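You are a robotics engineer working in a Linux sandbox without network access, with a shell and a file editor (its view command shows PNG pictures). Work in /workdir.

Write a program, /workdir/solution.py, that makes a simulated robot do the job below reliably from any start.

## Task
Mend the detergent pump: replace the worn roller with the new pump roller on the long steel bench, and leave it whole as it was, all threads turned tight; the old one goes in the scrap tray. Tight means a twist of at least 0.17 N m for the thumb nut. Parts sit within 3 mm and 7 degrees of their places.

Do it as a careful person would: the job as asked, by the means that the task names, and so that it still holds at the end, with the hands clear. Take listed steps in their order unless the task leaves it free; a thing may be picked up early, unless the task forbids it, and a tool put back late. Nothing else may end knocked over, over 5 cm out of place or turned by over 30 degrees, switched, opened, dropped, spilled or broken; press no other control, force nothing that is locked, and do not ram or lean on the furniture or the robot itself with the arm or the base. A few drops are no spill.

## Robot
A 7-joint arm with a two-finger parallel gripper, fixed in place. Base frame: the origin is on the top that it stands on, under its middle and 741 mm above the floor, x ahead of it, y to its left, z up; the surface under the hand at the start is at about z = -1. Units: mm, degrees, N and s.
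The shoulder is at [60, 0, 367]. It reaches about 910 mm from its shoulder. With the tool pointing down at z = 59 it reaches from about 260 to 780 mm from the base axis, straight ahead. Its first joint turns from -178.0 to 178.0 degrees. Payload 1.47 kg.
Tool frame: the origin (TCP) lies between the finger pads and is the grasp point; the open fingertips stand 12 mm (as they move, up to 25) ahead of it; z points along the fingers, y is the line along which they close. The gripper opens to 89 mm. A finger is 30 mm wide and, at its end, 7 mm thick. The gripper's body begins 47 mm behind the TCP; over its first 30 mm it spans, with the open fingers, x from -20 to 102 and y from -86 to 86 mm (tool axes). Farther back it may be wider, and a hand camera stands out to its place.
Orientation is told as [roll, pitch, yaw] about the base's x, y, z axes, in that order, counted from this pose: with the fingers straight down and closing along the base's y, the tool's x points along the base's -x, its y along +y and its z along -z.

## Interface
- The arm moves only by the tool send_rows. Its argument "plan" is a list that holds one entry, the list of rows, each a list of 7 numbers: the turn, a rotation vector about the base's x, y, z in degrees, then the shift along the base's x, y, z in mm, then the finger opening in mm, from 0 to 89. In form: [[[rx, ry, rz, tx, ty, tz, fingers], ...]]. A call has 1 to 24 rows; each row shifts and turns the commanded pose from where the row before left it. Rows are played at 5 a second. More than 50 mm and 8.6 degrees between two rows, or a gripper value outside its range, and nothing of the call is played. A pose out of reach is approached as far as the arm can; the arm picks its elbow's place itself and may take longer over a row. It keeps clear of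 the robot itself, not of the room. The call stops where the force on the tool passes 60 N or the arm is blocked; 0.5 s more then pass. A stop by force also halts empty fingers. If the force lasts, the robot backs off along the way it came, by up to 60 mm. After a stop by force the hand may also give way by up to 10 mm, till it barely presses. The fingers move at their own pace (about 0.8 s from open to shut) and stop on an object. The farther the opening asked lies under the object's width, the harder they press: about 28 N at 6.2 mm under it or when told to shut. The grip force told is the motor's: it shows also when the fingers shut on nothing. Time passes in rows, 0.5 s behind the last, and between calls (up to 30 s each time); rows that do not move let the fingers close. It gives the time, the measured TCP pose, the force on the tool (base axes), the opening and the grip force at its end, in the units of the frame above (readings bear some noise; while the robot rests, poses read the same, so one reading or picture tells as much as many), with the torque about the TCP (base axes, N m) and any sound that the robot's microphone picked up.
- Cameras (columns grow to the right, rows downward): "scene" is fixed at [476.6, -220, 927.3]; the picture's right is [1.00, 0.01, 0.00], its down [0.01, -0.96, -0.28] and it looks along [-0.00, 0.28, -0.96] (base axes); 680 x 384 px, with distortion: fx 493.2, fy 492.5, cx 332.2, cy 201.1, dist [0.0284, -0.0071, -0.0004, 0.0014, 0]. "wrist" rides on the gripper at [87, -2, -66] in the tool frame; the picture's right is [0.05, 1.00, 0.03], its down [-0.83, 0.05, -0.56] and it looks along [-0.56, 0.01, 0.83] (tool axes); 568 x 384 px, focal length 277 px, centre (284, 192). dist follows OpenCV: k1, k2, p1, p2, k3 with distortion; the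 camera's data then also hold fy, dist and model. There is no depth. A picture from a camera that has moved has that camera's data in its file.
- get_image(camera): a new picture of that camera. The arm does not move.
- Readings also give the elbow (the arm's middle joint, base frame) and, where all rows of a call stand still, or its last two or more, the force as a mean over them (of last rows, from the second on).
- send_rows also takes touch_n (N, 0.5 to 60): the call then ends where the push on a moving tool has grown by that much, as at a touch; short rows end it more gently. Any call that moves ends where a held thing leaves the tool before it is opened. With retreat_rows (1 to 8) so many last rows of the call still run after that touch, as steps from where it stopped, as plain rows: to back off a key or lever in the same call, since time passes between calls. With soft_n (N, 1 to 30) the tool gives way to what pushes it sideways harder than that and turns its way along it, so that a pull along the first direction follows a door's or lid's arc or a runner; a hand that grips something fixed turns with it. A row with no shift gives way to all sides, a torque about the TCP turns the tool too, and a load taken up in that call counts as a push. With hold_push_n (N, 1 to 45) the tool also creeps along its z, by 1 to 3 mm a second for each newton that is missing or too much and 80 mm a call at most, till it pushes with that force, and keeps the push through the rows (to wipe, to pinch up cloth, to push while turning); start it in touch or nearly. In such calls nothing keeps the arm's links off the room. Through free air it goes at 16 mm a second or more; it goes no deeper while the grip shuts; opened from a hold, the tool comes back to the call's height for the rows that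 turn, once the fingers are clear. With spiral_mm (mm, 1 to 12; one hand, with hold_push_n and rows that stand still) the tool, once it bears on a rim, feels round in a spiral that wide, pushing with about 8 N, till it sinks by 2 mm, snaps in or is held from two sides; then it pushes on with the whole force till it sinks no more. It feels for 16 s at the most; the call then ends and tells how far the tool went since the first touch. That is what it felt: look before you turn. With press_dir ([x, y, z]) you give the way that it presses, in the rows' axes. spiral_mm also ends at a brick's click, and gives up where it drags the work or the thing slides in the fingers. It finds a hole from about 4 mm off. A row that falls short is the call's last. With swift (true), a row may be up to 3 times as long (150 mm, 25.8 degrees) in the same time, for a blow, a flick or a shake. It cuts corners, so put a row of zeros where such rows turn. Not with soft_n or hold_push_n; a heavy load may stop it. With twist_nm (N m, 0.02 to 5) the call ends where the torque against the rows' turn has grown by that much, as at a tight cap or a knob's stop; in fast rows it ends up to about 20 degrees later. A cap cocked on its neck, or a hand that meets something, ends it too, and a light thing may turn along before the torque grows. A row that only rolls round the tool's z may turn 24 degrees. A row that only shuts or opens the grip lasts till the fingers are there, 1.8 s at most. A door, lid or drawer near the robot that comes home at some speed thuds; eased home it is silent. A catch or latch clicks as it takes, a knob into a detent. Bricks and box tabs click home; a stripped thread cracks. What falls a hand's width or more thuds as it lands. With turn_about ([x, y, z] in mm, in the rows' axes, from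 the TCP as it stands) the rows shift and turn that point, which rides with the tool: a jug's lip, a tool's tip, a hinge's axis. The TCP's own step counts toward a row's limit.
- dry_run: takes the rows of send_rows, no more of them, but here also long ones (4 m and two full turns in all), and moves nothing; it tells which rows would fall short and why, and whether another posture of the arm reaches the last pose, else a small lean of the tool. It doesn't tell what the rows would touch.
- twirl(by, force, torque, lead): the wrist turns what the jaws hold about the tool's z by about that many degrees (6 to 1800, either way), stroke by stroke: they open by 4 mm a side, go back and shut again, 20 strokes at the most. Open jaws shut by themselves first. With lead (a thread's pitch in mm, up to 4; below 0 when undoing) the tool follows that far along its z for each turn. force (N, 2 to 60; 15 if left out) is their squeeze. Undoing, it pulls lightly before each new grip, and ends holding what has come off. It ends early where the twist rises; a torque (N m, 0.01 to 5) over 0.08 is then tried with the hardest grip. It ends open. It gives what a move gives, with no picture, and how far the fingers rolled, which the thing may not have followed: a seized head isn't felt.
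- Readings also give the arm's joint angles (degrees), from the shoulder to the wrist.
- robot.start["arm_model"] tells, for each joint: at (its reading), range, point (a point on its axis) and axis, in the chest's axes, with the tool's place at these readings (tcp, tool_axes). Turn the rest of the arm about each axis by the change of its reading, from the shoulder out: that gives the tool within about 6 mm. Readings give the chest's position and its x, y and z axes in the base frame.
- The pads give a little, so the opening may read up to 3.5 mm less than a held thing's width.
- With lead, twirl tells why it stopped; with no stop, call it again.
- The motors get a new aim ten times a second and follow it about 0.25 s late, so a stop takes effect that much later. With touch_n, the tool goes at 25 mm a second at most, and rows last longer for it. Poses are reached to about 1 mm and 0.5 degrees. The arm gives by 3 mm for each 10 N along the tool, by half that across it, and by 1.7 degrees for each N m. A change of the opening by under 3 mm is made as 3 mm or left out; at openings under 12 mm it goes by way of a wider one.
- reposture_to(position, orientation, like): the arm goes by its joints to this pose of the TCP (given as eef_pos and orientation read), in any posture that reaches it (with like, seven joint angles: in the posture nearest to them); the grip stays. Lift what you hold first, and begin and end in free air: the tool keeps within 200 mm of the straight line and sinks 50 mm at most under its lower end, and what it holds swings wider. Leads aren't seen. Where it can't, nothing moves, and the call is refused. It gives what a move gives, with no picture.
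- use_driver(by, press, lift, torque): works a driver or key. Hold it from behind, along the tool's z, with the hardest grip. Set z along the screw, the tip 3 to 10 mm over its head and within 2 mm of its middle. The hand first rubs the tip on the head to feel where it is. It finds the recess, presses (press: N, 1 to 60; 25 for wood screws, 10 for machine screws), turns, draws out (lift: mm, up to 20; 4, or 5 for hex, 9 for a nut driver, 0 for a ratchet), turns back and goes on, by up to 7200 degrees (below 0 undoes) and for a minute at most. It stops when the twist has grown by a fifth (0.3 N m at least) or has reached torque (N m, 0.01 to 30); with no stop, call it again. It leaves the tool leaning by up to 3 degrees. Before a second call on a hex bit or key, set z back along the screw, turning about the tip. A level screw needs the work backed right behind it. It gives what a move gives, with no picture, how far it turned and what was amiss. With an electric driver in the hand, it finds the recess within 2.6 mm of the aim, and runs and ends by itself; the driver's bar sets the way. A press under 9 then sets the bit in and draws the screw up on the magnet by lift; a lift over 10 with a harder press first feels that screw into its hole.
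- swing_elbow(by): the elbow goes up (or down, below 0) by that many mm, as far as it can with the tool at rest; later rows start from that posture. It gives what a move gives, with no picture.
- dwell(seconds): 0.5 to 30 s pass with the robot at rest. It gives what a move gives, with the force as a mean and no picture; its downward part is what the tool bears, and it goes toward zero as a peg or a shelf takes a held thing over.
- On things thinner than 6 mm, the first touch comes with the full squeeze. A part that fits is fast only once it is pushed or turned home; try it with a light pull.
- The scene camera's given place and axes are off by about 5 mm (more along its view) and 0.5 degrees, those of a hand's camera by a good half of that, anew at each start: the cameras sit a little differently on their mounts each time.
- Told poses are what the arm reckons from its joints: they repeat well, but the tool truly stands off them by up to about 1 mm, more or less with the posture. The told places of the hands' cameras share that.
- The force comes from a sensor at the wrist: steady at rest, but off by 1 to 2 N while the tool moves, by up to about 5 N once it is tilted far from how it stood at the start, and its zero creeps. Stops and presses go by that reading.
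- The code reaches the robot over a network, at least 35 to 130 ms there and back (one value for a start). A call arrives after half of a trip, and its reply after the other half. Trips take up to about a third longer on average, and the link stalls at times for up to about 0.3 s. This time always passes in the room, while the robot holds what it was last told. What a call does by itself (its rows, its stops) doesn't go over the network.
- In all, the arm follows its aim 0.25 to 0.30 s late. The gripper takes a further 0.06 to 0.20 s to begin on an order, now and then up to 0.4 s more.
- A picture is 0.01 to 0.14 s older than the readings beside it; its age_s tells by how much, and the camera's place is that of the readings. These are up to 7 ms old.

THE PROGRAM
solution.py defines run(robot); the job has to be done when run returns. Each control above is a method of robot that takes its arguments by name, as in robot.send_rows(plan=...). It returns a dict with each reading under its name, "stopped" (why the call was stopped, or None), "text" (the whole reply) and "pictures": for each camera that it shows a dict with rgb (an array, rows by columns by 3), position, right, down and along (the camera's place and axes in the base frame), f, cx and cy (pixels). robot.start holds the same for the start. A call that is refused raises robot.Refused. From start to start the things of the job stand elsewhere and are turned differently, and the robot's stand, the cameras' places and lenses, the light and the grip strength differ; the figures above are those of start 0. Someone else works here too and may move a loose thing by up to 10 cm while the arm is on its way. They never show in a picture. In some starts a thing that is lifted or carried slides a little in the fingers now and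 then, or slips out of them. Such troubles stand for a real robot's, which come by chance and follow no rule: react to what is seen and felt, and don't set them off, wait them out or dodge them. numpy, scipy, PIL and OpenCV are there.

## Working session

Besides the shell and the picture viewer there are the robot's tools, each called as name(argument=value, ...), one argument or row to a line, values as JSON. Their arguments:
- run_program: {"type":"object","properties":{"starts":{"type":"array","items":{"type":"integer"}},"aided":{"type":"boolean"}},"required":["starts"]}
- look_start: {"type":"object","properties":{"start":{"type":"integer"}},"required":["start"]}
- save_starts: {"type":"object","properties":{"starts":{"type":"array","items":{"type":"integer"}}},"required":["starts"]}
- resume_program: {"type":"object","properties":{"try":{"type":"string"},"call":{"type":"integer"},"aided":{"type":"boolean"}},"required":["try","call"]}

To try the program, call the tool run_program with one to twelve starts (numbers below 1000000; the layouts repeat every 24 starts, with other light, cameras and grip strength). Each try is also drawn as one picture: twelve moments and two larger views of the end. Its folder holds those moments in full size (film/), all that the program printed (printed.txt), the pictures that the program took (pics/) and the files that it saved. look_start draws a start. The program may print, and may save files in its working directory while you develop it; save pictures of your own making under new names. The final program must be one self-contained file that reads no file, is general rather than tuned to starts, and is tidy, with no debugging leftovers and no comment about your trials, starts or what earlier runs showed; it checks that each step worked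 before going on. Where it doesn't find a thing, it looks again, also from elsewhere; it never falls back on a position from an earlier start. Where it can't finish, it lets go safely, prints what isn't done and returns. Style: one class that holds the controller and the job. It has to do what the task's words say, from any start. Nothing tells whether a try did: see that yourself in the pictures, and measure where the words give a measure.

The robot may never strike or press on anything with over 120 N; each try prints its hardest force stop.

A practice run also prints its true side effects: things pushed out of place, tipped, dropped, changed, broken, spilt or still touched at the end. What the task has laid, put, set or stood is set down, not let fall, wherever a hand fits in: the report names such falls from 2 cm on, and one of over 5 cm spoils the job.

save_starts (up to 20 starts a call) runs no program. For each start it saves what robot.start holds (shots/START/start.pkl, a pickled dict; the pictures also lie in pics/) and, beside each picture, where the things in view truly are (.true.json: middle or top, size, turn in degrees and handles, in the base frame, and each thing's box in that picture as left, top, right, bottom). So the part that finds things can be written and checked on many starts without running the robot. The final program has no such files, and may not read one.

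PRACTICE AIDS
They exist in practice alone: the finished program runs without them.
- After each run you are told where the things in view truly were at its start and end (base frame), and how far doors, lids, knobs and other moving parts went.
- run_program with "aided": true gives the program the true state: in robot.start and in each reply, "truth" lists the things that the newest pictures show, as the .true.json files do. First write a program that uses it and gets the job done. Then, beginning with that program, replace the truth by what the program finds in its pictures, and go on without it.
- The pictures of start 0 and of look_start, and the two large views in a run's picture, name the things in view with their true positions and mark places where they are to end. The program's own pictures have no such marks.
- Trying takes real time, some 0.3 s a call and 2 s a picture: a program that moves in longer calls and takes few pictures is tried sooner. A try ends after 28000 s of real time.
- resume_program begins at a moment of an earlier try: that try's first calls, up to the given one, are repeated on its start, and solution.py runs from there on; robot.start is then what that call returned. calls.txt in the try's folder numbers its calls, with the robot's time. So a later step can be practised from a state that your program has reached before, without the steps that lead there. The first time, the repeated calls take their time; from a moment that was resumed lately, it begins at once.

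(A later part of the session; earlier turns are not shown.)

View /workdir/dev/m0.png

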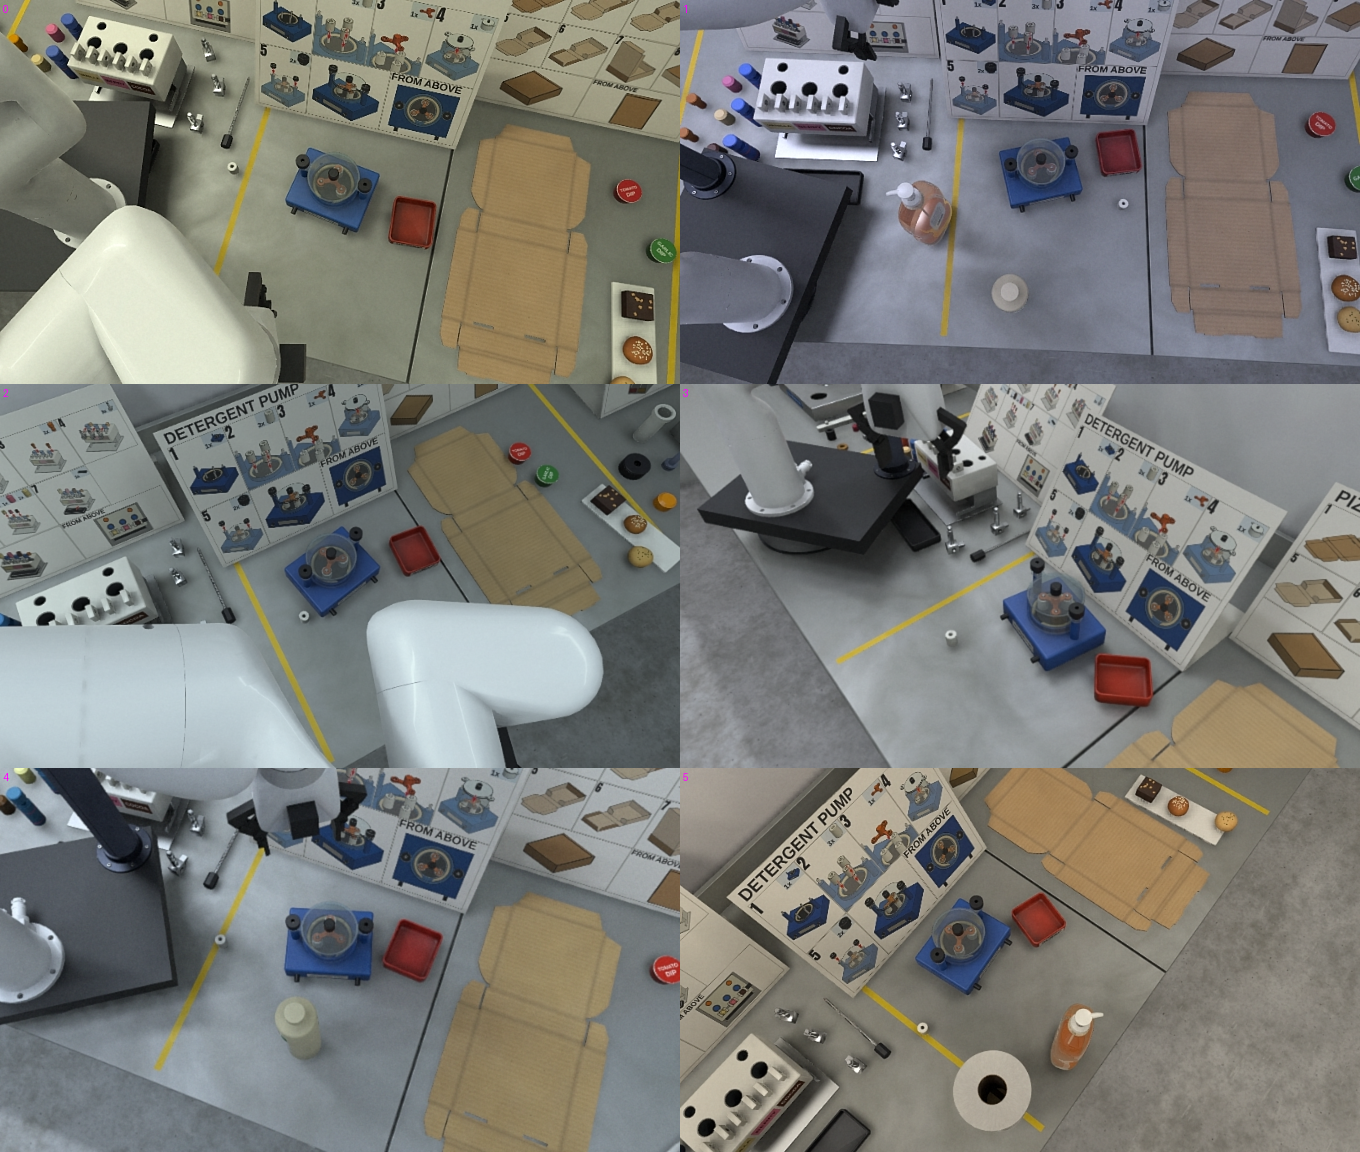

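View /workdir/dev/m1.png

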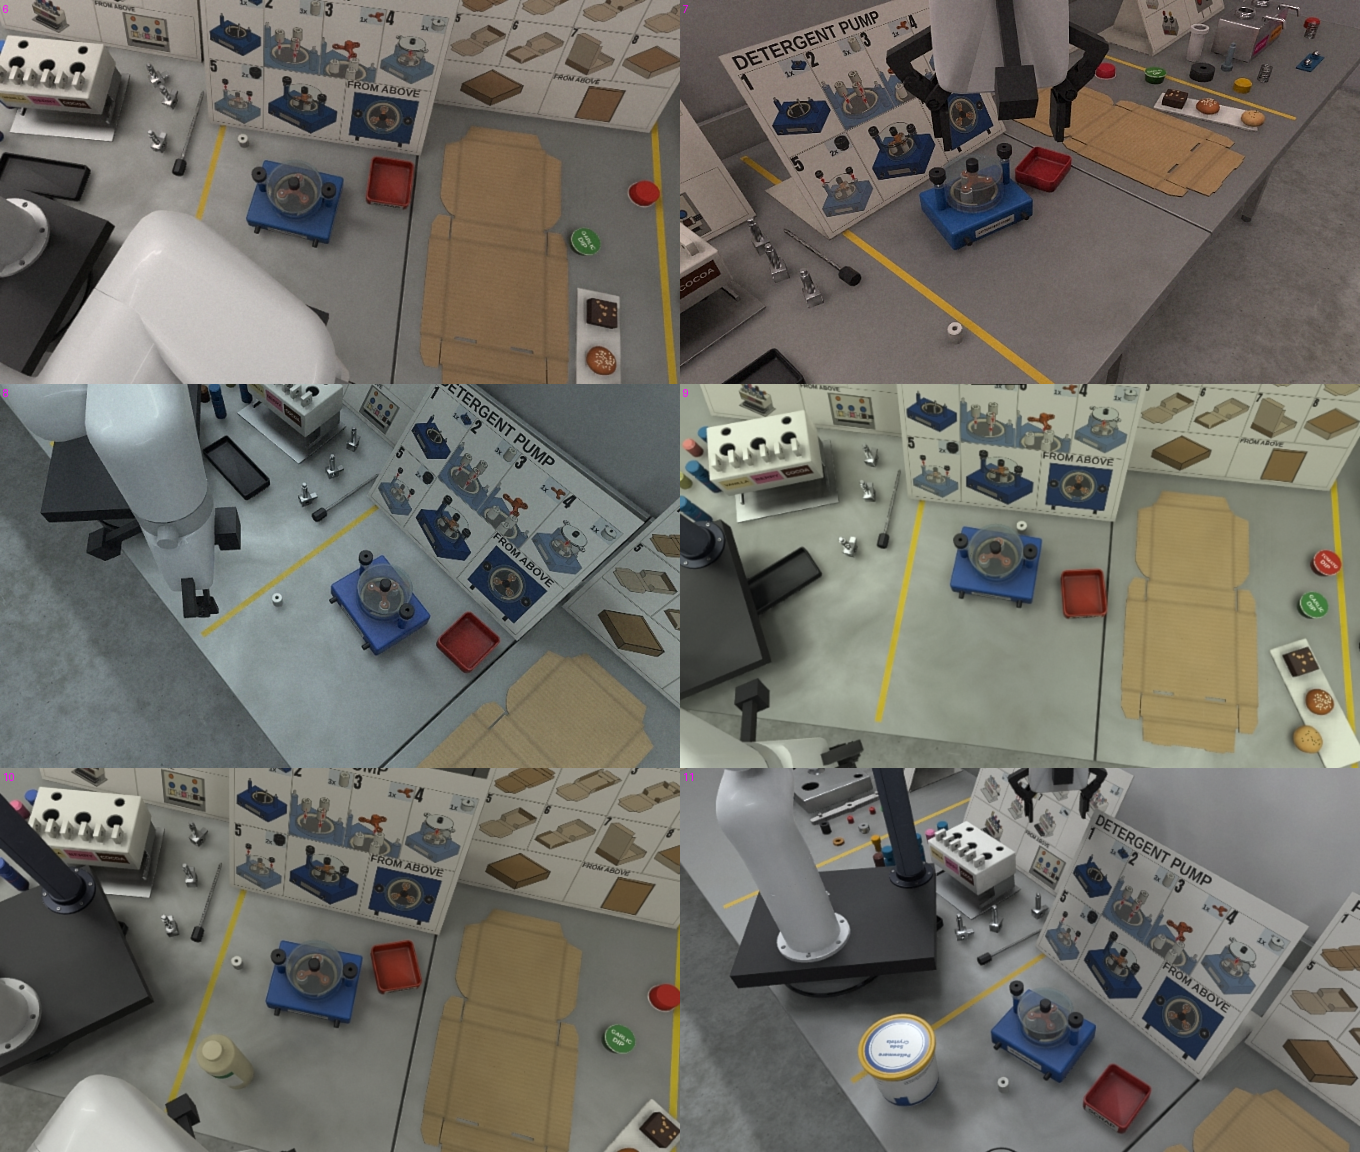

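View /workdir/dev/m2.png

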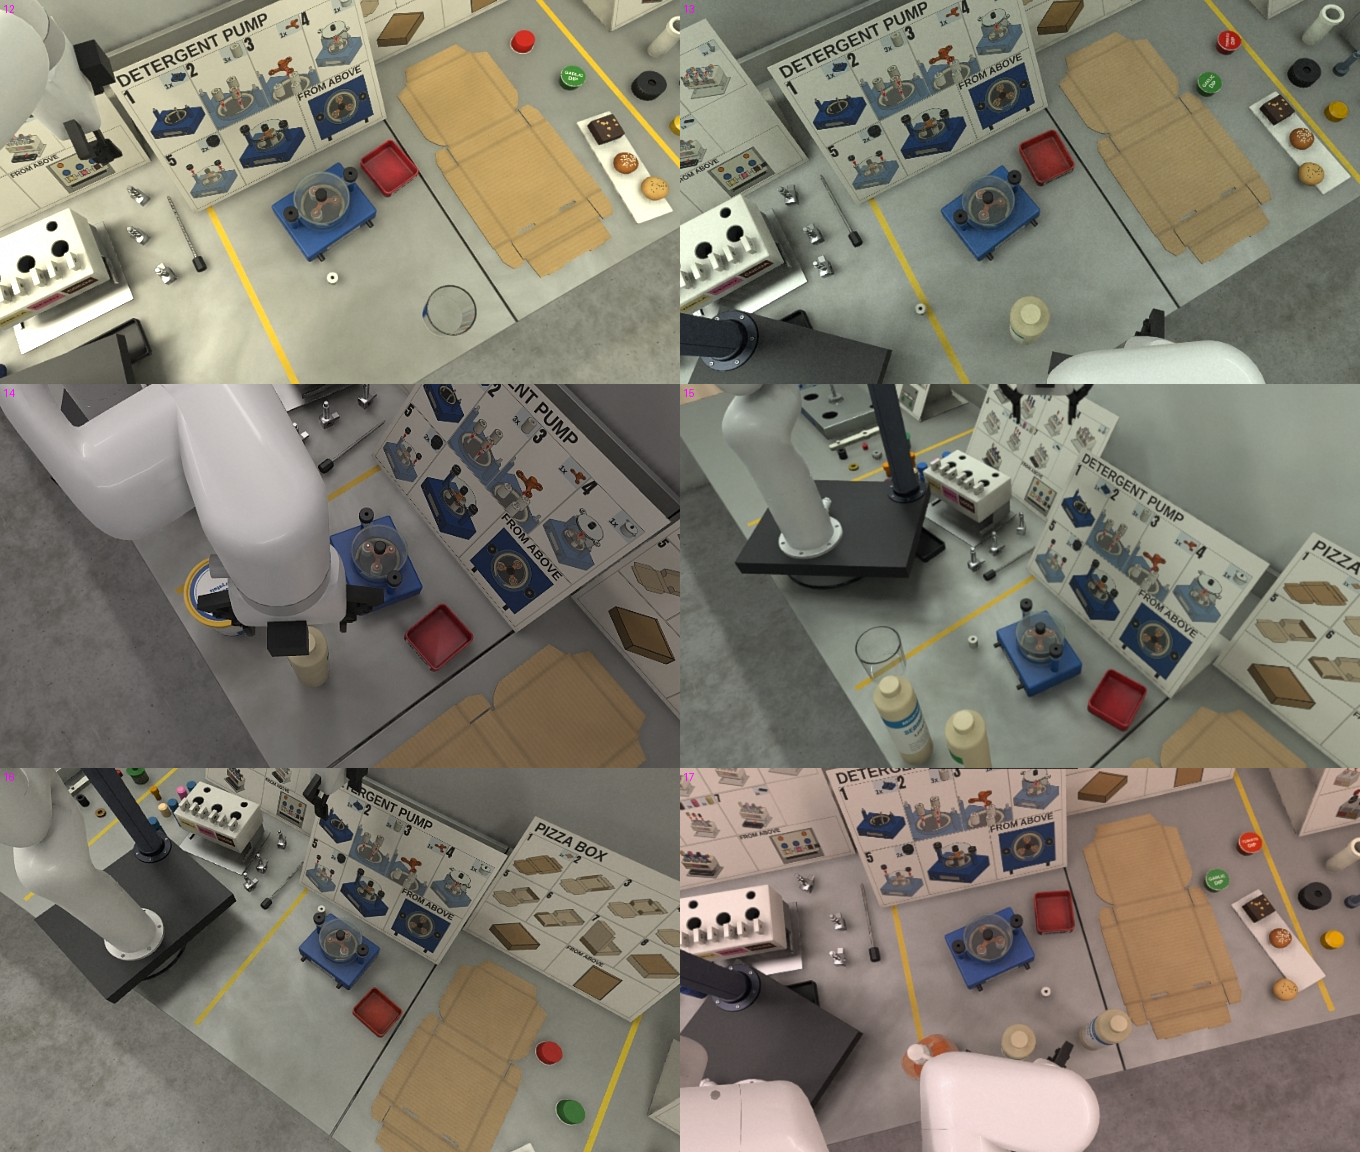

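View /workdir/dev/m3.png

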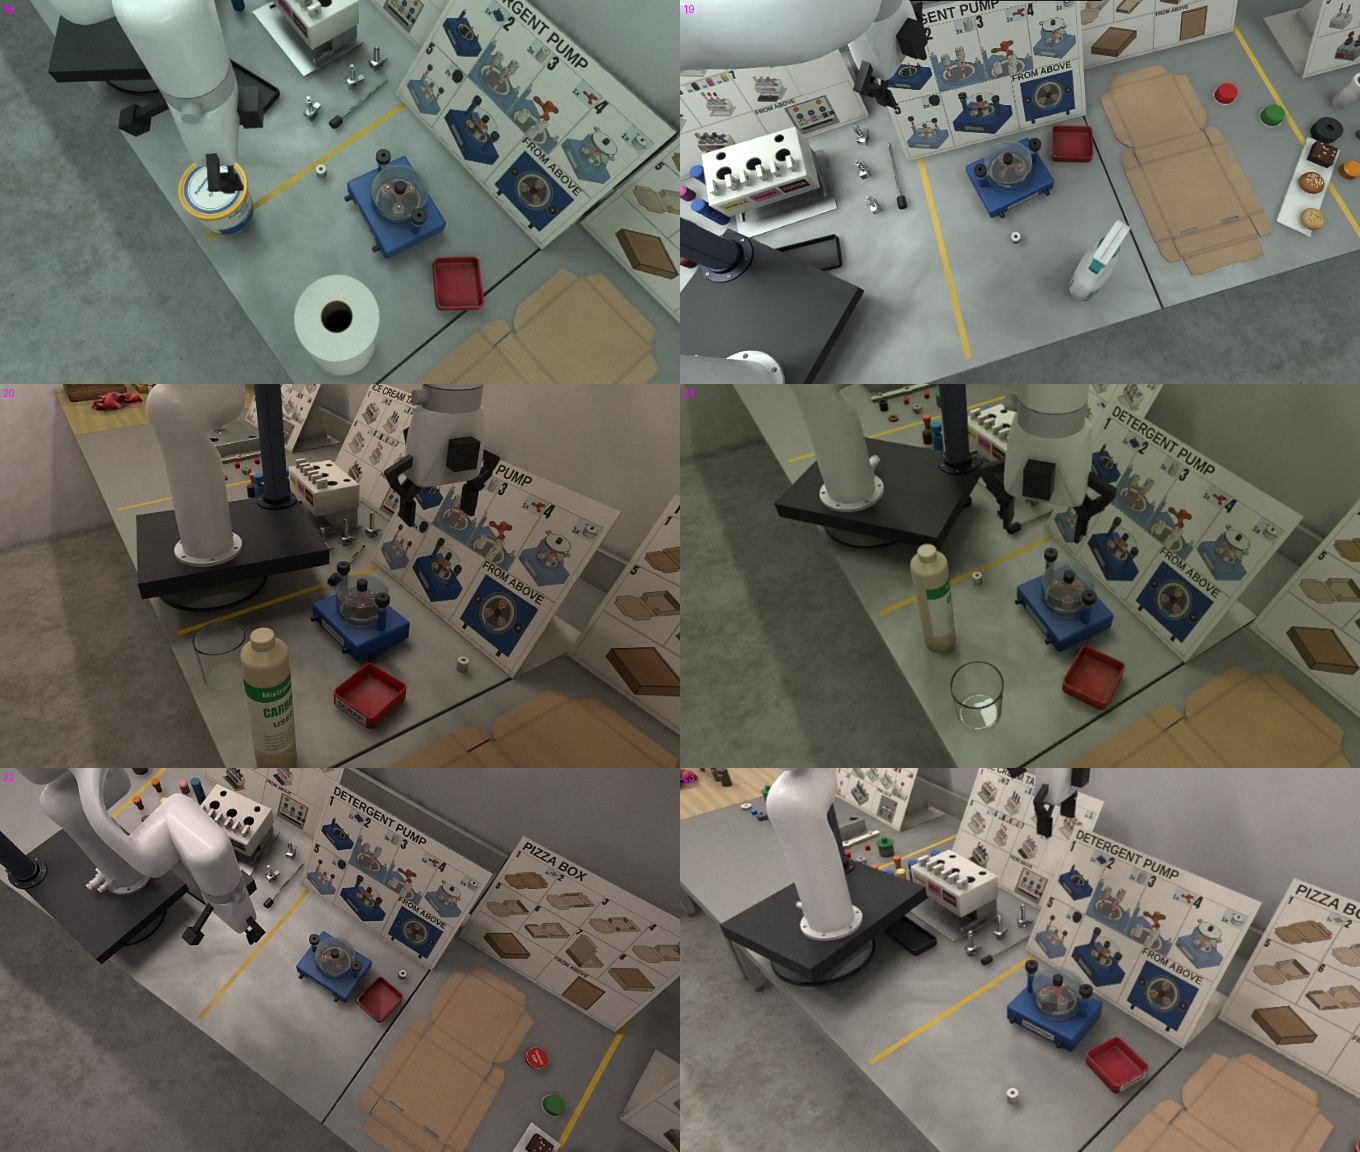

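```bash
cd /workdir && cat > dev/lay2.py <<'E'
import pickle,json,numpy as np
names={}
for i in range(24):
    t=[]
    for j in (i,i+24):
        for cam in ('scene','wrist'):
            try: t+=json.load(open(f'shots/{j}/pics/000_{cam}.true.json'))['things']
            except Exception: pass
    g=lambda n:[x for x in t if x['name']==n]
    c=g('pump cover')[0]; C=np.array(c['centre']); a=np.radians(c['yaw']); R=np.array([[np.cos(a),np.sin(a)],[-np.sin(a),np.cos(a)]])
    loc=lambda p:np.round(R@(np.array(p[:2])-C[:2])).astype(int).tolist()
    seen=set(); o=[]
    for x in t:
        n=x['name']
        names[n]=x
        if n in('pump cover','pump roller','worn roller','thumb nut','scrap tray','roller retainer','draw lever','ice cream tap') or 'centre' not in x: continue
        l=loc(x['centre'])
        if (n,l[0]//10) in seen or np.hypot(*l)>420: continue
        seen.add((n,l[0]//10)); o.append(f"{n}{l}{[int(v) for v in x.get('size',[])]}y{x.get('yaw',0)-c['yaw']:.0f}")
    print(i,'robot',loc([0,0]),' '.join(o))
print(list(names))
for n in names:
    if 'pump' in n: print(names[n])
E
python3 dev/lay2.py; python3 -c "
import pickle,numpy as np
from scipy.spatial.transform import Rotation as Ro
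for i in range(0,24,2):
    s=pickle.load(open(f'/workdir/shots/{i}/start.pkl','rb')); w=s['pictures']['wrist']
    R=Ro.from_euler('xyz',s['orientation'],degrees=True).as_matrix()@np.diag([-1,1,-1])
    print(i,np.round(R.T@(w['position']-s['eef_pos']),1),np.round(R.T@w['along'],2),np.round(R.T@w['right'],2),w['f'],w['rgb'].shape,w.get('dist'),s['joint angles'],s['pictures']['scene']['rgb'].shape,s['pictures']['scene'].get('model'), list(s['pictures']))
"
```

```text
0 robot [-416, -250] detergent pump[0, -11][149, 132, 100]y0 leaflet[-29, 237][420, 193, 265]y8 pivot pin[-248, 83][167, 18, 18]y-82 pizza box left side[280, -60][]y22 pizza box left back ear[265, 47][]y22
1 robot [-579, -102] pivot pin[-197, 181][165, 18, 18]y-103 dish soap bottle[-228, -53][92, 56, 260]y-123 leaflet[65, 202][420, 193, 265]y-15 detergent pump[-1, -10][146, 129, 98]y0
2 robot [-548, -109] tumbler[27, -247][80, 78, 92]y178 pizza box left front ear[221, -293][]y73 detergent pump[0, -10][154, 136, 103]y0
3 robot [-539, -298] pivot pin[-250, 38][181, 19, 19]y-81 detergent pump[1, -11][155, 137, 104]y0 leaflet[-33, 195][420, 193, 265]y9
4 robot [-477, -39] detergent pump[0, -9][145, 128, 97]y0 leaflet[63, 228][420, 193, 265]y-17 carbon cartridge[-31, -172][56, 56, 226]y-148 pivot pin[-202, 182][182, 19, 19]y-107
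5 robot [-636, -136] kitchen roll[-209, -219][112, 112, 230]y-63 dish soap bottle[-57, -278][92, 56, 260]y14 pivot pin[-242, 85][176, 19, 19]y-98
6 robot [-421, -256] pizza box left front ear[284, -199][]y83 pizza box left side[276, -90][]y83 detergent pump[1, -11][153, 135, 102]y0 leaflet[-8, 231][420, 193, 265]y4 pizza box left back ear[269, 17][]y83 pivot pin[-239, 94][188, 20, 20]y-86
7 robot [-543, -337] detergent pump[-1, -11][151, 134, 101]y0
8 robot [-510, -267] detergent pump[0, -11][154, 136, 103]y0
9 robot [-595, -265] pivot pin[-235, 86][177, 19, 19]y-87 leaflet[-1, 219][420, 193, 265]y3
10 robot [-507, -144] carbon cartridge[-99, -190][56, 56, 226]y-67 pizza box left front ear[248, -213][]y-50 detergent pump[0, -11][155, 137, 104]y0 pivot pin[-240, 121][175, 19, 19]y-90 leaflet[5, 247][420, 193, 265]y-3
11 robot [-472, -69] pivot pin[-184, 156][171, 18, 18]y-108 leaflet[82, 222][420, 193, 265]y-14 detergent pump[-1, -10][147, 130, 99]y0 soda crystals tub[-141, -197][118, 118, 111]y-146 pizza box left back ear[282, -65][]y-48 tumbler[105, -261][80, 78, 92]y-63
12 robot [-569, -183] pivot pin[-230, 117][166, 18, 18]y-96 leaflet[21, 210][420, 193, 265]y-6 detergent pump[0, -11][154, 136, 103]y0 tumbler[62, -278][80, 78, 92]y-134
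13 robot [-525, -127] carbon cartridge[-77, -204][56, 56, 226]y-173 pizza box left front ear[232, -249][]y-52 detergent pump[0, -10][144, 128, 97]y0 pizza box left side[246, -141][]y-52 leaflet[36, 232][420, 193, 265]y-8 pivot pin[-216, 181][164, 17, 17]y-96
14 robot [-393, -291] carbon cartridge[128, -167][56, 56, 226]y-101 soda crystals tub[-20, -255][118, 118, 111]y-85 detergent pump[0, -10][146, 129, 98]y0 pizza box left front ear[326, -155][]y-19 pizza box left side[301, -49][]y-19 pizza box left back ear[276, 56][]y-19
15 robot [-475, -297] pivot pin[-254, 66][168, 18, 18]y-74 leaflet[-36, 220][420, 193, 265]y13 sediment cartridge[66, -273][56, 56, 226]y135 tumbler[-106, -274][80, 78, 92]y-133 carbon cartridge[161, -202][56, 56, 226]y-66 detergent pump[0, -10][145, 128, 97]y0
16 robot [-415, -279] leaflet[-11, 201][420, 193, 265]y5 pivot pin[-240, 62][177, 19, 19]y-85 detergent pump[-1, -11][155, 137, 104]y0
17 robot [-549, -73] carbon cartridge[-42, -214][56, 56, 226]y-79 sediment cartridge[111, -259][56, 56, 226]y-133 dish soap bottle[-193, -169][92, 56, 260]y13 detergent pump[-1, -10][154, 136, 103]y0 pizza box left front ear[215, -256][]y-56
18 robot [-563, -287] soda crystals tub[-145, -280][118, 118, 111]y125 kitchen roll[166, -197][112, 112, 230]y80 detergent pump[-1, -11][155, 137, 104]y0 pivot pin[-237, 48][161, 17, 17]y-73 drip tray[-387, -153][160, 68, 20]y28
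19 robot [-605, -125] leaflet[46, 197][420, 193, 265]y-12 pivot pin[-212, 127][166, 18, 18]y-102 detergent pump[-1, -11][153, 135, 102]y0
20 robot [-311, -162] leaflet[39, 236][420, 193, 265]y-4 detergent pump[0, -10][146, 129, 98]y0 pizza box left back ear[285, -14][]y-15 pizza box left lid wing[301, 92][]y-15 carbon cartridge[163, -262][56, 56, 226]y103 pizza box left side[277, -121][]y-15
21 robot [-454, -212] carbon cartridge[-56, -231][56, 56, 226]y-189 detergent pump[0, -10][149, 132, 100]y0 tumbler[108, -237][80, 78, 92]y-194 pizza box left side[263, -85][]y-46 leaflet[-17, 202][420, 193, 265]y4 pizza box left front ear[270, -194][]y-46
22 robot [-558, -174] detergent pump[0, -11][150, 133, 101]y0 pivot pin[-246, 119][165, 18, 18]y-92 leaflet[-3, 234][420, 193, 265]y-2
23 robot [-544, -135] leaflet[52, 199][420, 193, 265]y-10 pivot pin[-204, 121][162, 17, 17]y-100 detergent pump[1, -11][152, 135, 102]y0
['pump roller', 'roller retainer', 'pump cover', 'thumb nut', 'worn roller', 'scrap tray', 'detergent pump', 'leaflet', 'pivot pin', 'pizza box left side', 'pizza box left back ear', 'draw lever', 'ice cream tap', 'dish soap bottle', 'tumbler', 'pizza box left front ear', 'drip tray', 'carbon cartridge', 'kitchen roll', 'soda crystals tub', 'sediment cartridge', 'pizza box left lid wing']
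{'name': 'pump roller', 'centre': [582.0, -115.0, 4.0], 'size': [20.0, 20.0, 23.0], 'yaw': -132.0, 'tilt': 0, 'foot_top_z': [-8.0, 16.0], 'box': [0, 197, 23, 215]}
{'name': 'pump cover', 'centre': [552.0, 97.0, 70.0], 'size': [142.0, 97.0, 69.0], 'yaw': -4.0, 'tilt': 0, 'foot_top_z': [35.0, 105.0], 'box': [77, 174, 171, 266]}
{'name': 'detergent pump', 'centre': [552.0, 86.0, 43.0], 'size': [152.0, 135.0, 102.0], 'yaw': -4.0, 'tilt': 0, 'foot_top_z': [-8.0, 94.0], 'box': [78, 142, 187, 265]}
0 [ 87.3  -1.2 -66.1] [-0.56  0.01  0.83] [0.05 1.   0.03] 277.1 (384, 568, 3) None [-47.0, -12.5, 11.8, 125.2, 2.8, 67.1, 143.5] (384, 680, 3) radial ['scene', 'wrist']
2 [ 88.9  -3.5 -64.5] [-0.55  0.03  0.84] [-0.01  1.   -0.04] 303.5 (384, 568, 3) None [-99.9, 11.1, -4.0, 104.5, 0.8, 64.4, 75.9] (384, 680, 3) radial ['scene', 'wrist']
4 [ 88.5  -2.5 -64.3] [-0.57  0.07  0.82] [ 0.08  1.   -0.02] 276.5 (384, 568, 3) None [85.6, 0.7, 7.9, 128.3, -0.1, 50.9, -86.3] (384, 680, 3) radial ['scene', 'wrist']
6 [ 89.    4.6 -69. ] [-0.51 -0.05  0.86] [0.05 1.   0.08] 303.7 (384, 568, 3) None [-89.9, 8.5, -4.4, 102.9, 0.7, 68.6, 85.5] (384, 680, 3) radial ['scene', 'wrist']
8 [ 89.3   1.2 -67. ] [-0.49 -0.03  0.87] [-0.1   0.99 -0.02] 275.4 (384, 568, 3) None [-71.6, -8.6, 3.5, 123.3, 0.6, 65.4, 111.5] (384, 680, 3) radial ['scene', 'wrist']
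10 [ 87.6   4.4 -67.9] [-0.54 -0.02  0.84] [-0.05  1.   -0.01] 250.8 (384, 568, 3) None [10.1, 5.4, 21.0, 118.9, -2.3, 56.1, -147.8] (384, 680, 3) radial ['scene', 'wrist']
12 [ 89.3   3.5 -69.3] [-0.45  0.07  0.89] [-0.04  0.99 -0.1 ] 264.0 (384, 568, 3) None [58.8, -0.6, 5.6, 115.2, 0.1, 65.5, -115.7] (384, 680, 3) radial ['scene', 'wrist']
14 [ 87.6   1.4 -66.6] [-0.45  0.02  0.89] [-0.    1.   -0.02] 294.0 (384, 568, 3) None [29.0, 2.4, 7.2, 112.2, -0.3, 65.5, -143.6] (384, 680, 3) radial ['scene', 'wrist']
16 [ 91.1  -1.4 -67.4] [-0.49 -0.06  0.87] [-0.01  1.    0.07] 281.0 (384, 568, 3) None [61.4, 6.3, 5.9, 114.9, -0.8, 58.8, -112.2] (384, 680, 3) radial ['scene', 'wrist']
18 [ 90.6  -3.1 -66.8] [-0.53 -0.02  0.85] [-0.08  1.   -0.03] 257.1 (384, 568, 3) None [-64.3, 0.6, 0.1, 119.3, 0.0, 60.0, 115.7] (384, 680, 3) radial ['scene', 'wrist']
20 [ 90.7   1.9 -65.7] [-0.5   0.02  0.86] [-0.06  1.   -0.06] 253.0 (384, 568, 3) None [42.0, -3.4, 5.7, 131.6, 0.4, 51.8, -132.4] (384, 680, 3) radial ['scene', 'wrist']
22 [ 86.5   4.3 -66.4] [-0.47 -0.02  0.88] [0.03 1.   0.04] 286.0 (384, 568, 3) None [-87.3, -12.0, 5.1, 138.3, 1.4, 53.7, 96.9] (384, 680, 3) radial ['scene', 'wrist']
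```

```bash
cd /workdir && cat > dev/base.py <<'E'
import numpy as np, pickle, time
from scipy.spatial.transform import Rotation as Rot
DOWN=np.diag([-1.,1.,-1.])
def rz(a): return Rot.from_euler('z',a,degrees=True).as_matrix()
class B:
    def __init__(s,robot):
        s.r=robot; s.last=robot.start; s.grip=robot.start['opening']; s.truth=robot.start.get('truth')
    @property
    def p(s): return np.array(s.last['eef_pos'],float)
    @property
    def R(s): return Rot.from_euler('xyz',s.last['orientation'],degrees=True).as_matrix()@DOWN
    def show(s,tag=''):
        l=s.last; print(tag,'t',l['time'],l['eef_pos'],l['orientation'],'F',l['wrist_force'],'T',l['ft_torque'],'op',l['opening'],l['grip_force'],'j7',l['joint angles'][6],'STOP' if l['stopped'] else '',l['stopped'] or '', [x for x in l['text'].split('\n') if x.split(':')[0] not in ('time','eef_pos','orientation','wrist_force','ft_torque','opening','grip_force','joint angles','elbow','chest position','chest axes')])
    def rows(s,rows,**k):
        s.last=s.r.send_rows(plan=[[[float(v) for v in r] for r in rows]],**k); return s.last
    def move(s,p=None,R=None,grip=None,step=40,**k):
        if grip is not None: s.grip=grip
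        d=np.zeros(3) if p is None else np.array(p,float)-s.p
        w=np.zeros(3) if R is None else Rot.from_matrix(R@s.R.T).as_rotvec(degrees=True)
        n=int(max(1,np.ceil(np.linalg.norm(d)/step),np.ceil(np.linalg.norm(w)/8)))
        rows=[[*(w/n),*(d/n),s.grip]]*n
        while rows:
            s.rows(rows[:24],**k); rows=rows[24:]
            if s.last['stopped']: break
        return s.last
    def jaw(s,g):
        s.grip=g; s.rows([[0,0,0,0,0,0,g]])
    def pic(s,c='wrist'):
        r=s.r.get_image(camera=c); s.truth=r.get('truth',s.truth); return r['pictures'][c]
    def things(s,n): 
        t=s.truth
        if isinstance(t,dict): t=t.get('things',t)
        return [x for x in t if x['name']==n]
def tool(camdir): return rz(camdir+180)@DOWN
E
cat dev/base.py > solution.py; cat >> solution.py <<'E'
def run(robot):
    b=B(robot); print(b.truth)
    c=b.things('pump cover')[0]; C=np.array(c['centre']); yaw=c['yaw']; P=rz(yaw)
    at=lambda x,y,z: np.r_[C[:2],0]+P@[x,y,z]
    b.move(at(0,0,340),tool(yaw-90)); b.show('a'); print(b.last.keys(), b.last['pictures'].keys())
    r=robot.get_image(camera='wrist'); print(r.keys(), r['text'])
    b.move(at(0,0,340),tool(yaw)); b.show('a'); b.pic()
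    b.move(at(0,0,200)); b.show('b'); b.pic(); b.pic('scene')
    b.move(at(0,0,140)); b.show('b'); b.pic()
    b.move(at(-60,0,140)); b.show('b'); b.pic()
    b.move(at(0,0,140),tool(yaw-90)); b.show('b'); b.pic(); b.pic('scene')
    b.move(at(0,-70,140),tool(yaw-90)); b.show('b'); b.pic()
    b.move(at(0,-75,85),tool(yaw-90)); b.show('b'); b.pic()
    print(b.truth)
    for i in range(3):
        b.rows([[0,0,0,0,0,0,89]]); b.show('z')
    for i in range(3):
        b.rows([[0,0,0,0,0,0.3,89]]); b.show('z')
    for g in (40,30,20,10,0,30):
        b.jaw(g); b.show('g')
    b.pic()
E
```

```text
(no output)
```

run_program(
  starts=[0],
  aided=true,
)

```text
start 0: the program ran to its end; ended at 29 s after 31 calls; force stops 0; side effects: none; picture: runs/003_start0/film.png
truly, at the start (base frame, mm): pump roller middle [280.0, 119.0, 10.0], turned 138.0 degrees; pump roller middle [493.0, 58.0, 56.0], turned -22.0 degrees; pump roller middle [487.0, 97.0, 56.0], turned -22.0 degrees; roller retainer middle [481.0, 81.0, 76.0], turned -22.0 degrees; pump cover middle [479.0, 76.0, 75.0], turned -22.0 degrees; thumb nut middle [424.0, 98.0, 102.0], turned 1.0 degrees; thumb nut middle [534.0, 54.0, 102.0], turned 7.0 degrees; worn roller middle [456.0, 73.0, 56.0], turned -22.0 degrees; scrap tray top [629.0, 10.0, 3.0], turned -10.0 degrees
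truly, at the end (base frame, mm): pump roller middle [280.0, 119.0, 10.0], turned 138.0 degrees; pump roller middle [493.0, 58.0, 56.0], turned -22.0 degrees; pump roller middle [487.0, 97.0, 56.0], turned -22.0 degrees; roller retainer middle [481.0, 81.0, 76.0], turned -22.0 degrees; pump cover middle [479.0, 76.0, 75.0], turned -22.0 degrees; thumb nut middle [534.0, 54.0, 102.0], turned 7.0 degrees; worn roller middle [456.0, 73.0, 56.0], turned -22.0 degrees; scrap tray top [629.0, 10.0, 3.0], turned -10.0 degrees; detergent pump middle [475.0, 66.0, 49.0], turned -22.0 degrees; scrap tray middle [629.0, 10.0, 13.0], turned -10.0 degrees; pivot pin middle [280.0, 246.0, 5.0], turned -104.0 degrees; pizza box left side middle [716.0, -85.0, 0.0], turned to 0.0 degrees (shut 90.0, open 0.0); pizza box left back ear middle [742.0, 20.0, 0.0], turned to 0.0 degrees (shut 90.0, open 0.0); leaflet middle [541.0, 307.0, 131.0], turned -14.0 degrees; pizza box left front ear middle [691.0, -191.0, 0.0], turned to 0.0 degrees (shut 90.0, open 0.0); pizza box left lid wing middle [775.0, 121.0, 0.0], turned to 0.0 degrees (shut 90.0, open 0.0)
truly, parts that move: pizza box left back ear turns from 90 (shut) to 0 (open) degrees: 0 at the start, 0 to 0 on the way, 0 at the end; pizza box left side turns from 90 (shut) to 0 (open) degrees: 0 at the start, 0 to 0 on the way, 0 at the end; pizza box left lid wing turns from 90 (shut) to 0 (open) degrees: 0 at the start, 0 to 0 on the way, 0 at the end; pizza box left front ear turns from 90 (shut) to 0 (open) degrees: 0 at the start, 0 to 0 on the way, 0 at the end
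 131.0, 0.0]], 'moves': 'turns', 'axis': [0.23, 0.97, 0.0], 'pivot': [789.0, 115.0, 0.0], 'now': 0.0, 'shut_open': [90.0, 0.0]}]
z t 17.2 [451.0, 6.0, 85.1] [0.1, 0.3, 67.9] F [0.0, -0.2, -0.2] T [0.03, 0.01, 0.0] op 88.9 0.0 j7 119.3   ['mean force: [0.08, -0.04, -0.13]', "joints allow a turn about the tool's z of: [110.0, -340.0]"]
z t 18.0 [451.0, 6.0, 85.1] [0.1, 0.3, 67.9] F [0.1, -0.1, -0.2] T [0.01, 0.02, 0.0] op 88.9 0.1 j7 119.3   ['mean force: [0.13, -0.05, -0.15]', "joints allow a turn about the tool's z of: [110.0, -340.0]"]
z t 18.8 [451.0, 6.0, 85.1] [0.1, 0.3, 67.9] F [0.2, 0.0, 0.0] T [0.0, 0.04, 0.01] op 88.9 0.0 j7 119.3   ['mean force: [0.11, -0.04, -0.14]', "joints allow a turn about the tool's z of: [110.0, -340.0]"]
z t 19.6 [451.0, 6.0, 85.1] [0.1, 0.3, 67.9] F [0.1, -0.2, -0.2] T [0.03, 0.02, 0.01] op 88.9 0.1 j7 119.3   ["joints allow a turn about the tool's z of: [110.0, -340.0]"]
z t 20.4 [451.0, 6.0, 85.1] [0.1, 0.3, 67.9] F [0.0, -0.2, -0.3] T [0.03, 0.01, 0.01] op 88.9 0.1 j7 119.3   ["joints allow a turn about the tool's z of: [110.0, -340.0]"]
z t 21.2 [451.0, 6.0, 85.1] [0.1, 0.3, 67.9] F [0.1, 0.0, -0.1] T [0.0, 0.01, 0.0] op 88.9 0.0 j7 119.3   ["joints allow a turn about the tool's z of: [110.0, -340.0]"]
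g t 22.6 [451.6, 6.0, 85.8] [0.1, 0.3, 67.9] F [0.1, -0.2, -0.1] T [0.02, 0.01, 0.0] op 39.5 0.0 j7 119.2   ['mean force: [0.08, -0.08, -0.15]', "joints allow a turn about the tool's z of: [110.0, -340.0]"]
g t 23.6 [451.6, 6.0, 85.8] [0.1, 0.3, 67.9] F [0.1, -0.1, -0.1] T [0.0, 0.0, 0.0] op 29.6 0.1 j7 119.2   ['mean force: [0.07, -0.09, -0.09]', "joints allow a turn about the tool's z of: [110.0, -340.0]"]
g t 24.8 [451.6, 6.0, 85.8] [0.1, 0.3, 67.9] F [-0.1, 0.0, 0.0] T [-0.01, -0.02, 0.0] op 19.5 0.0 j7 119.2   ['mean force: [0.07, -0.1, -0.1]', "joints allow a turn about the tool's z of: [110.0, -340.0]"]
g t 26.0 [451.6, 6.0, 85.7] [0.1, 0.3, 67.9] F [0.2, 0.0, 0.0] T [-0.02, 0.02, 0.01] op 9.6 0.0 j7 119.2   ['mean force: [0.05, -0.07, -0.09]', "joints allow a turn about the tool's z of: [110.0, -340.0]"]
g t 27.2 [451.6, 6.1, 85.7] [0.1, 0.3, 67.9] F [0.2, 0.0, -0.1] T [-0.01, 0.02, 0.01] op 0.0 23.1 j7 119.2   ['mean force: [0.04, -0.07, -0.08]', "joints allow a turn about the tool's z of: [110.0, -340.0]"]
g t 28.6 [451.6, 6.1, 85.7] [0.1, 0.3, 67.9] F [0.1, 0.1, -0.1] T [-0.02, 0.01, 0.0] op 29.9 0.1 j7 119.2   ['mean force: [0.05, -0.06, -0.11]', "joints allow a turn about the tool's z of: [110.0, -340.0]"]
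```

```bash
cd /workdir/runs/003_start0 && ls . pics; cut -c1-420 printed.txt | head -32; head -12 calls.txt | cut -c1-200; cat > /workdir/dev/mont.py <<'E'
import sys,glob
from PIL import Image,ImageDraw
# mont.py out cols scale files...
out,cols,sc=sys.argv[1],int(sys.argv[2]),float(sys.argv[3]); fs=sys.argv[4:]
ims=[Image.open(f).convert('RGB') for f in fs]
w=int(max(i.width for i in ims)*sc); h=int(max(i.height for i in ims)*sc)
W=Image.new('RGB',(w*cols,h*((len(ims)+cols-1)//cols)))
for k,(f,i) in enumerate(zip(fs,ims)):
    i=i.resize((int(i.width*sc),int(i.height*sc)),Image.LANCZOS); ImageDraw.Draw(i).text((3,3),'/'.join(f.split('/')[-3::2]),fill=(255,0,255)); W.paste(i,(k%cols*w,k//cols*h))
W.save(out)
E
python3 /workdir/dev/mont.py /workdir/dev/a.png 2 1.4 $(ls pics/*wrist.png | tail -6)
```

```text
.:
calls.txt
film
film.png
pics
printed.txt
solution.py

pics:
000_scene.json
000_scene.png
000_wrist.json
000_wrist.png
002_wrist.json
002_wrist.png
005_wrist.json
005_wrist.png
007_wrist.json
007_wrist.png
008_scene.json
008_scene.png
010_wrist.json
010_wrist.png
012_wrist.json
012_wrist.png
015_wrist.json
015_wrist.png
016_scene.json
016_scene.png
018_wrist.json
018_wrist.png
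020_wrist.json
020_wrist.png
035_wrist.json
035_wrist.png
[{'name': 'pump roller', 'centre': [280.0, 119.0, 10.0], 'size': [19.0, 19.0, 23.0], 'yaw': 138.0, 'tilt': 0, 'foot_top_z': [-1.0, 22.0]}, {'name': 'pump roller', 'centre': [493.0, 58.0, 56.0], 'size': [19.0, 19.0, 23.0], 'yaw': -22.0, 'tilt': 0, 'foot_top_z': [44.0, 67.0]}, {'name': 'pump roller', 'centre': [487.0, 97.0, 56.0], 'size': [19.0, 19.0, 23.0], 'yaw': -22.0, 'tilt': 0, 'foot_top_z': [44.0, 67.0]}, {'name'
a t 3.1 [479.4, 75.1, 340.1] [0.1, 0.2, 68.1] F [0.2, -0.2, -0.1] T [0.03, 0.03, 0.01] op 88.9 0.1 j7 117.7   ["joints allow a turn about the tool's z of: [60.0, -290.0]"]
dict_keys(['stopped', 'text', 'time', 'eef_pos', 'orientation', 'wrist_force', 'ft_torque', 'opening', 'grip_force', 'joint angles', 'elbow', "joints allow a turn about the tool's z of", 'chest position', 'chest axes', 'truth', 'pictures']) dict_keys([])
dict_keys(['stopped', 'text', 'taken', 'truth', 'pictures']) taken
a t 7.0 [478.7, 77.2, 340.0] [0.1, -0.3, 157.7] F [0.0, -0.2, -0.1] T [0.02, 0.01, 0.0] op 88.9 0.0 j7 29.6   ["joints allow a turn about the tool's z of: [150.0, -200.0]"]
b t 8.5 [479.5, 76.6, 200.6] [0.1, -0.3, 157.7] F [0.3, 0.2, -0.1] T [-0.03, 0.02, 0.02] op 88.9 0.0 j7 34.1   ["joints allow a turn about the tool's z of: [140.0, -210.0]"]
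b t 9.7 [479.3, 75.3, 139.0] [0.2, -0.3, 157.7] F [0.2, -0.1, -0.1] T [0.01, 0.02, 0.0] op 88.9 0.1 j7 38.7   ["joints allow a turn about the tool's z of: [140.0, -250.0]"]
b t 10.8 [422.7, 98.7, 140.4] [0.1, -0.1, 157.7] F [-0.3, 0.1, -0.2] T [-0.02, -0.03, 0.01] op 88.9 0.0 j7 40.4   ["joints allow a turn about the tool's z of: [130.0, -220.0]"]
b t 13.9 [478.7, 75.9, 140.2] [-0.1, -0.2, 68.3] F [0.1, -0.1, -0.1] T [0.01, 0.01, 0.0] op 88.9 0.1 j7 126.1   ["joints allow a turn about the tool's z of: [50.0, -340.0]"]
b t 15.2 [452.6, 11.1, 140.7] [-0.2, -0.3, 67.9] F [-0.1, -0.3, -0.3] T [0.03, 0.0, 0.01] op 88.9 0.1 j7 115.5   ["joints allow a turn about the tool's z of: [60.0, -330.0]"]
b t 16.3 [451.5, 5.9, 85.1] [0.1, 0.3, 67.9] F [0.1, 0.0, -0.3] T [0.0, 0.01, 0.0] op 88.9 0.1 j7 119.3   ["joints allow a turn about the tool's z of: [110.0, -340.0]"]
[{'name': 'pump roller', 'centre': [280.0, 119.0, 10.0], 'size': [19.0, 19.0, 23.0], 'yaw': 138.0, 'tilt': 0, 'foot_top_z': [-1.0, 22.0]}, {'name': 'pump roller', 'centre': [493.0, 58.0, 56.0], 'size': [19.0, 19.0, 23.0], 'yaw': -22.0, 'tilt': 0, 'foot_top_z': [44.0, 67.0]}, {'name': 'pump roller', 'centre': [487.0, 97.0, 56.0], 'size': [19.0, 19.0, 23.0], 'yaw': -22.0, 'tilt': 0, 'foot_top_z': [44.0, 67.0]}, {'name'
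z t 17.2 [451.0, 6.0, 85.1] [0.1, 0.3, 67.9] F [0.0, -0.2, -0.2] T [0.03, 0.01, 0.0] op 88.9 0.0 j7 119.3   ['mean force: [0.08, -0.04, -0.13]', "joints allow a turn about the tool's z of: [110.0, -340.0]"]
z t 18.0 [451.0, 6.0, 85.1] [0.1, 0.3, 67.9] F [0.1, -0.1, -0.2] T [0.01, 0.02, 0.0] op 88.9 0.1 j7 119.3   ['mean force: [0.13, -0.05, -0.15]', "joints allow a turn about the tool's z of: [110.0, -340.0]"]
z t 18.8 [451.0, 6.0, 85.1] [0.1, 0.3, 67.9] F [0.2, 0.0, 0.0] T [0.0, 0.04, 0.01] op 88.9 0.0 j7 119.3   ['mean force: [0.11, -0.04, -0.14]', "joints allow a turn about the tool's z of: [110.0, -340.0]"]
z t 19.6 [451.0, 6.0, 85.1] [0.1, 0.3, 67.9] F [0.1, -0.2, -0.2] T [0.03, 0.02, 0.01] op 88.9 0.1 j7 119.3   ["joints allow a turn about the tool's z of: [110.0, -340.0]"]
z t 20.4 [451.0, 6.0, 85.1] [0.1, 0.3, 67.9] F [0.0, -0.2, -0.3] T [0.03, 0.01, 0.01] op 88.9 0.1 j7 119.3   ["joints allow a turn about the tool's z of: [110.0, -340.0]"]
z t 21.2 [451.0, 6.0, 85.1] [0.1, 0.3, 67.9] F [0.1, 0.0, -0.1] T [0.0, 0.01, 0.0] op 88.9 0.0 j7 119.3   ["joints allow a turn about the tool's z of: [110.0, -340.0]"]
g t 22.6 [451.6, 6.0, 85.8] [0.1, 0.3, 67.9] F [0.1, -0.2, -0.1] T [0.02, 0.01, 0.0] op 39.5 0.0 j7 119.2   ['mean force: [0.08, -0.08, -0.15]', "joints allow a turn about the tool's z of: [110.0, -340.0]"]
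g t 23.6 [451.6, 6.0, 85.8] [0.1, 0.3, 67.9] F [0.1, -0.1, -0.1] T [0.0, 0.0, 0.0] op 29.6 0.1 j7 119.2   ['mean force: [0.07, -0.09, -0.09]', "joints allow a turn about the tool's z of: [110.0, -340.0]"]
g t 24.8 [451.6, 6.0, 85.8] [0.1, 0.3, 67.9] F [-0.1, 0.0, 0.0] T [-0.01, -0.02, 0.0] op 19.5 0.0 j7 119.2   ['mean force: [0.07, -0.1, -0.1]', "joints allow a turn about the tool's z of: [110.0, -340.0]"]
g t 26.0 [451.6, 6.0, 85.7] [0.1, 0.3, 67.9] F [0.2, 0.0, 0.0] T [-0.02, 0.02, 0.01] op 9.6 0.0 j7 119.2   ['mean force: [0.05, -0.07, -0.09]', "joints allow a turn about the tool's z of: [110.0, -340.0]"]
g t 27.2 [451.6, 6.1, 85.7] [0.1, 0.3, 67.9] F [0.2, 0.0, -0.1] T [-0.01, 0.02, 0.01] op 0.0 23.1 j7 119.2   ['mean force: [0.04, -0.07, -0.08]', "joints allow a turn about the tool's z of: [110.0, -340.0]"]
g t 28.6 [451.6, 6.1, 85.7] [0.1, 0.3, 67.9] F [0.1, 0.1, -0.1] T [-0.02, 0.01, 0.0] op 29.9 0.1 j7 119.2   ['mean force: [0.05, -0.06, -0.11]', "joints allow a turn about the tool's z of: [110.0, -340.0]"]
1 3.1 s send_rows
2 3.2 s get_image
3 7.0 s send_rows
4 7.1 s get_image
5 8.5 s send_rows
6 8.6 s get_image
7 8.7 s get_image
8 9.7 s send_rows
9 9.8 s get_image
10 10.8 s send_rows
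11 10.9 s get_image
12 13.9 s send_rows
```

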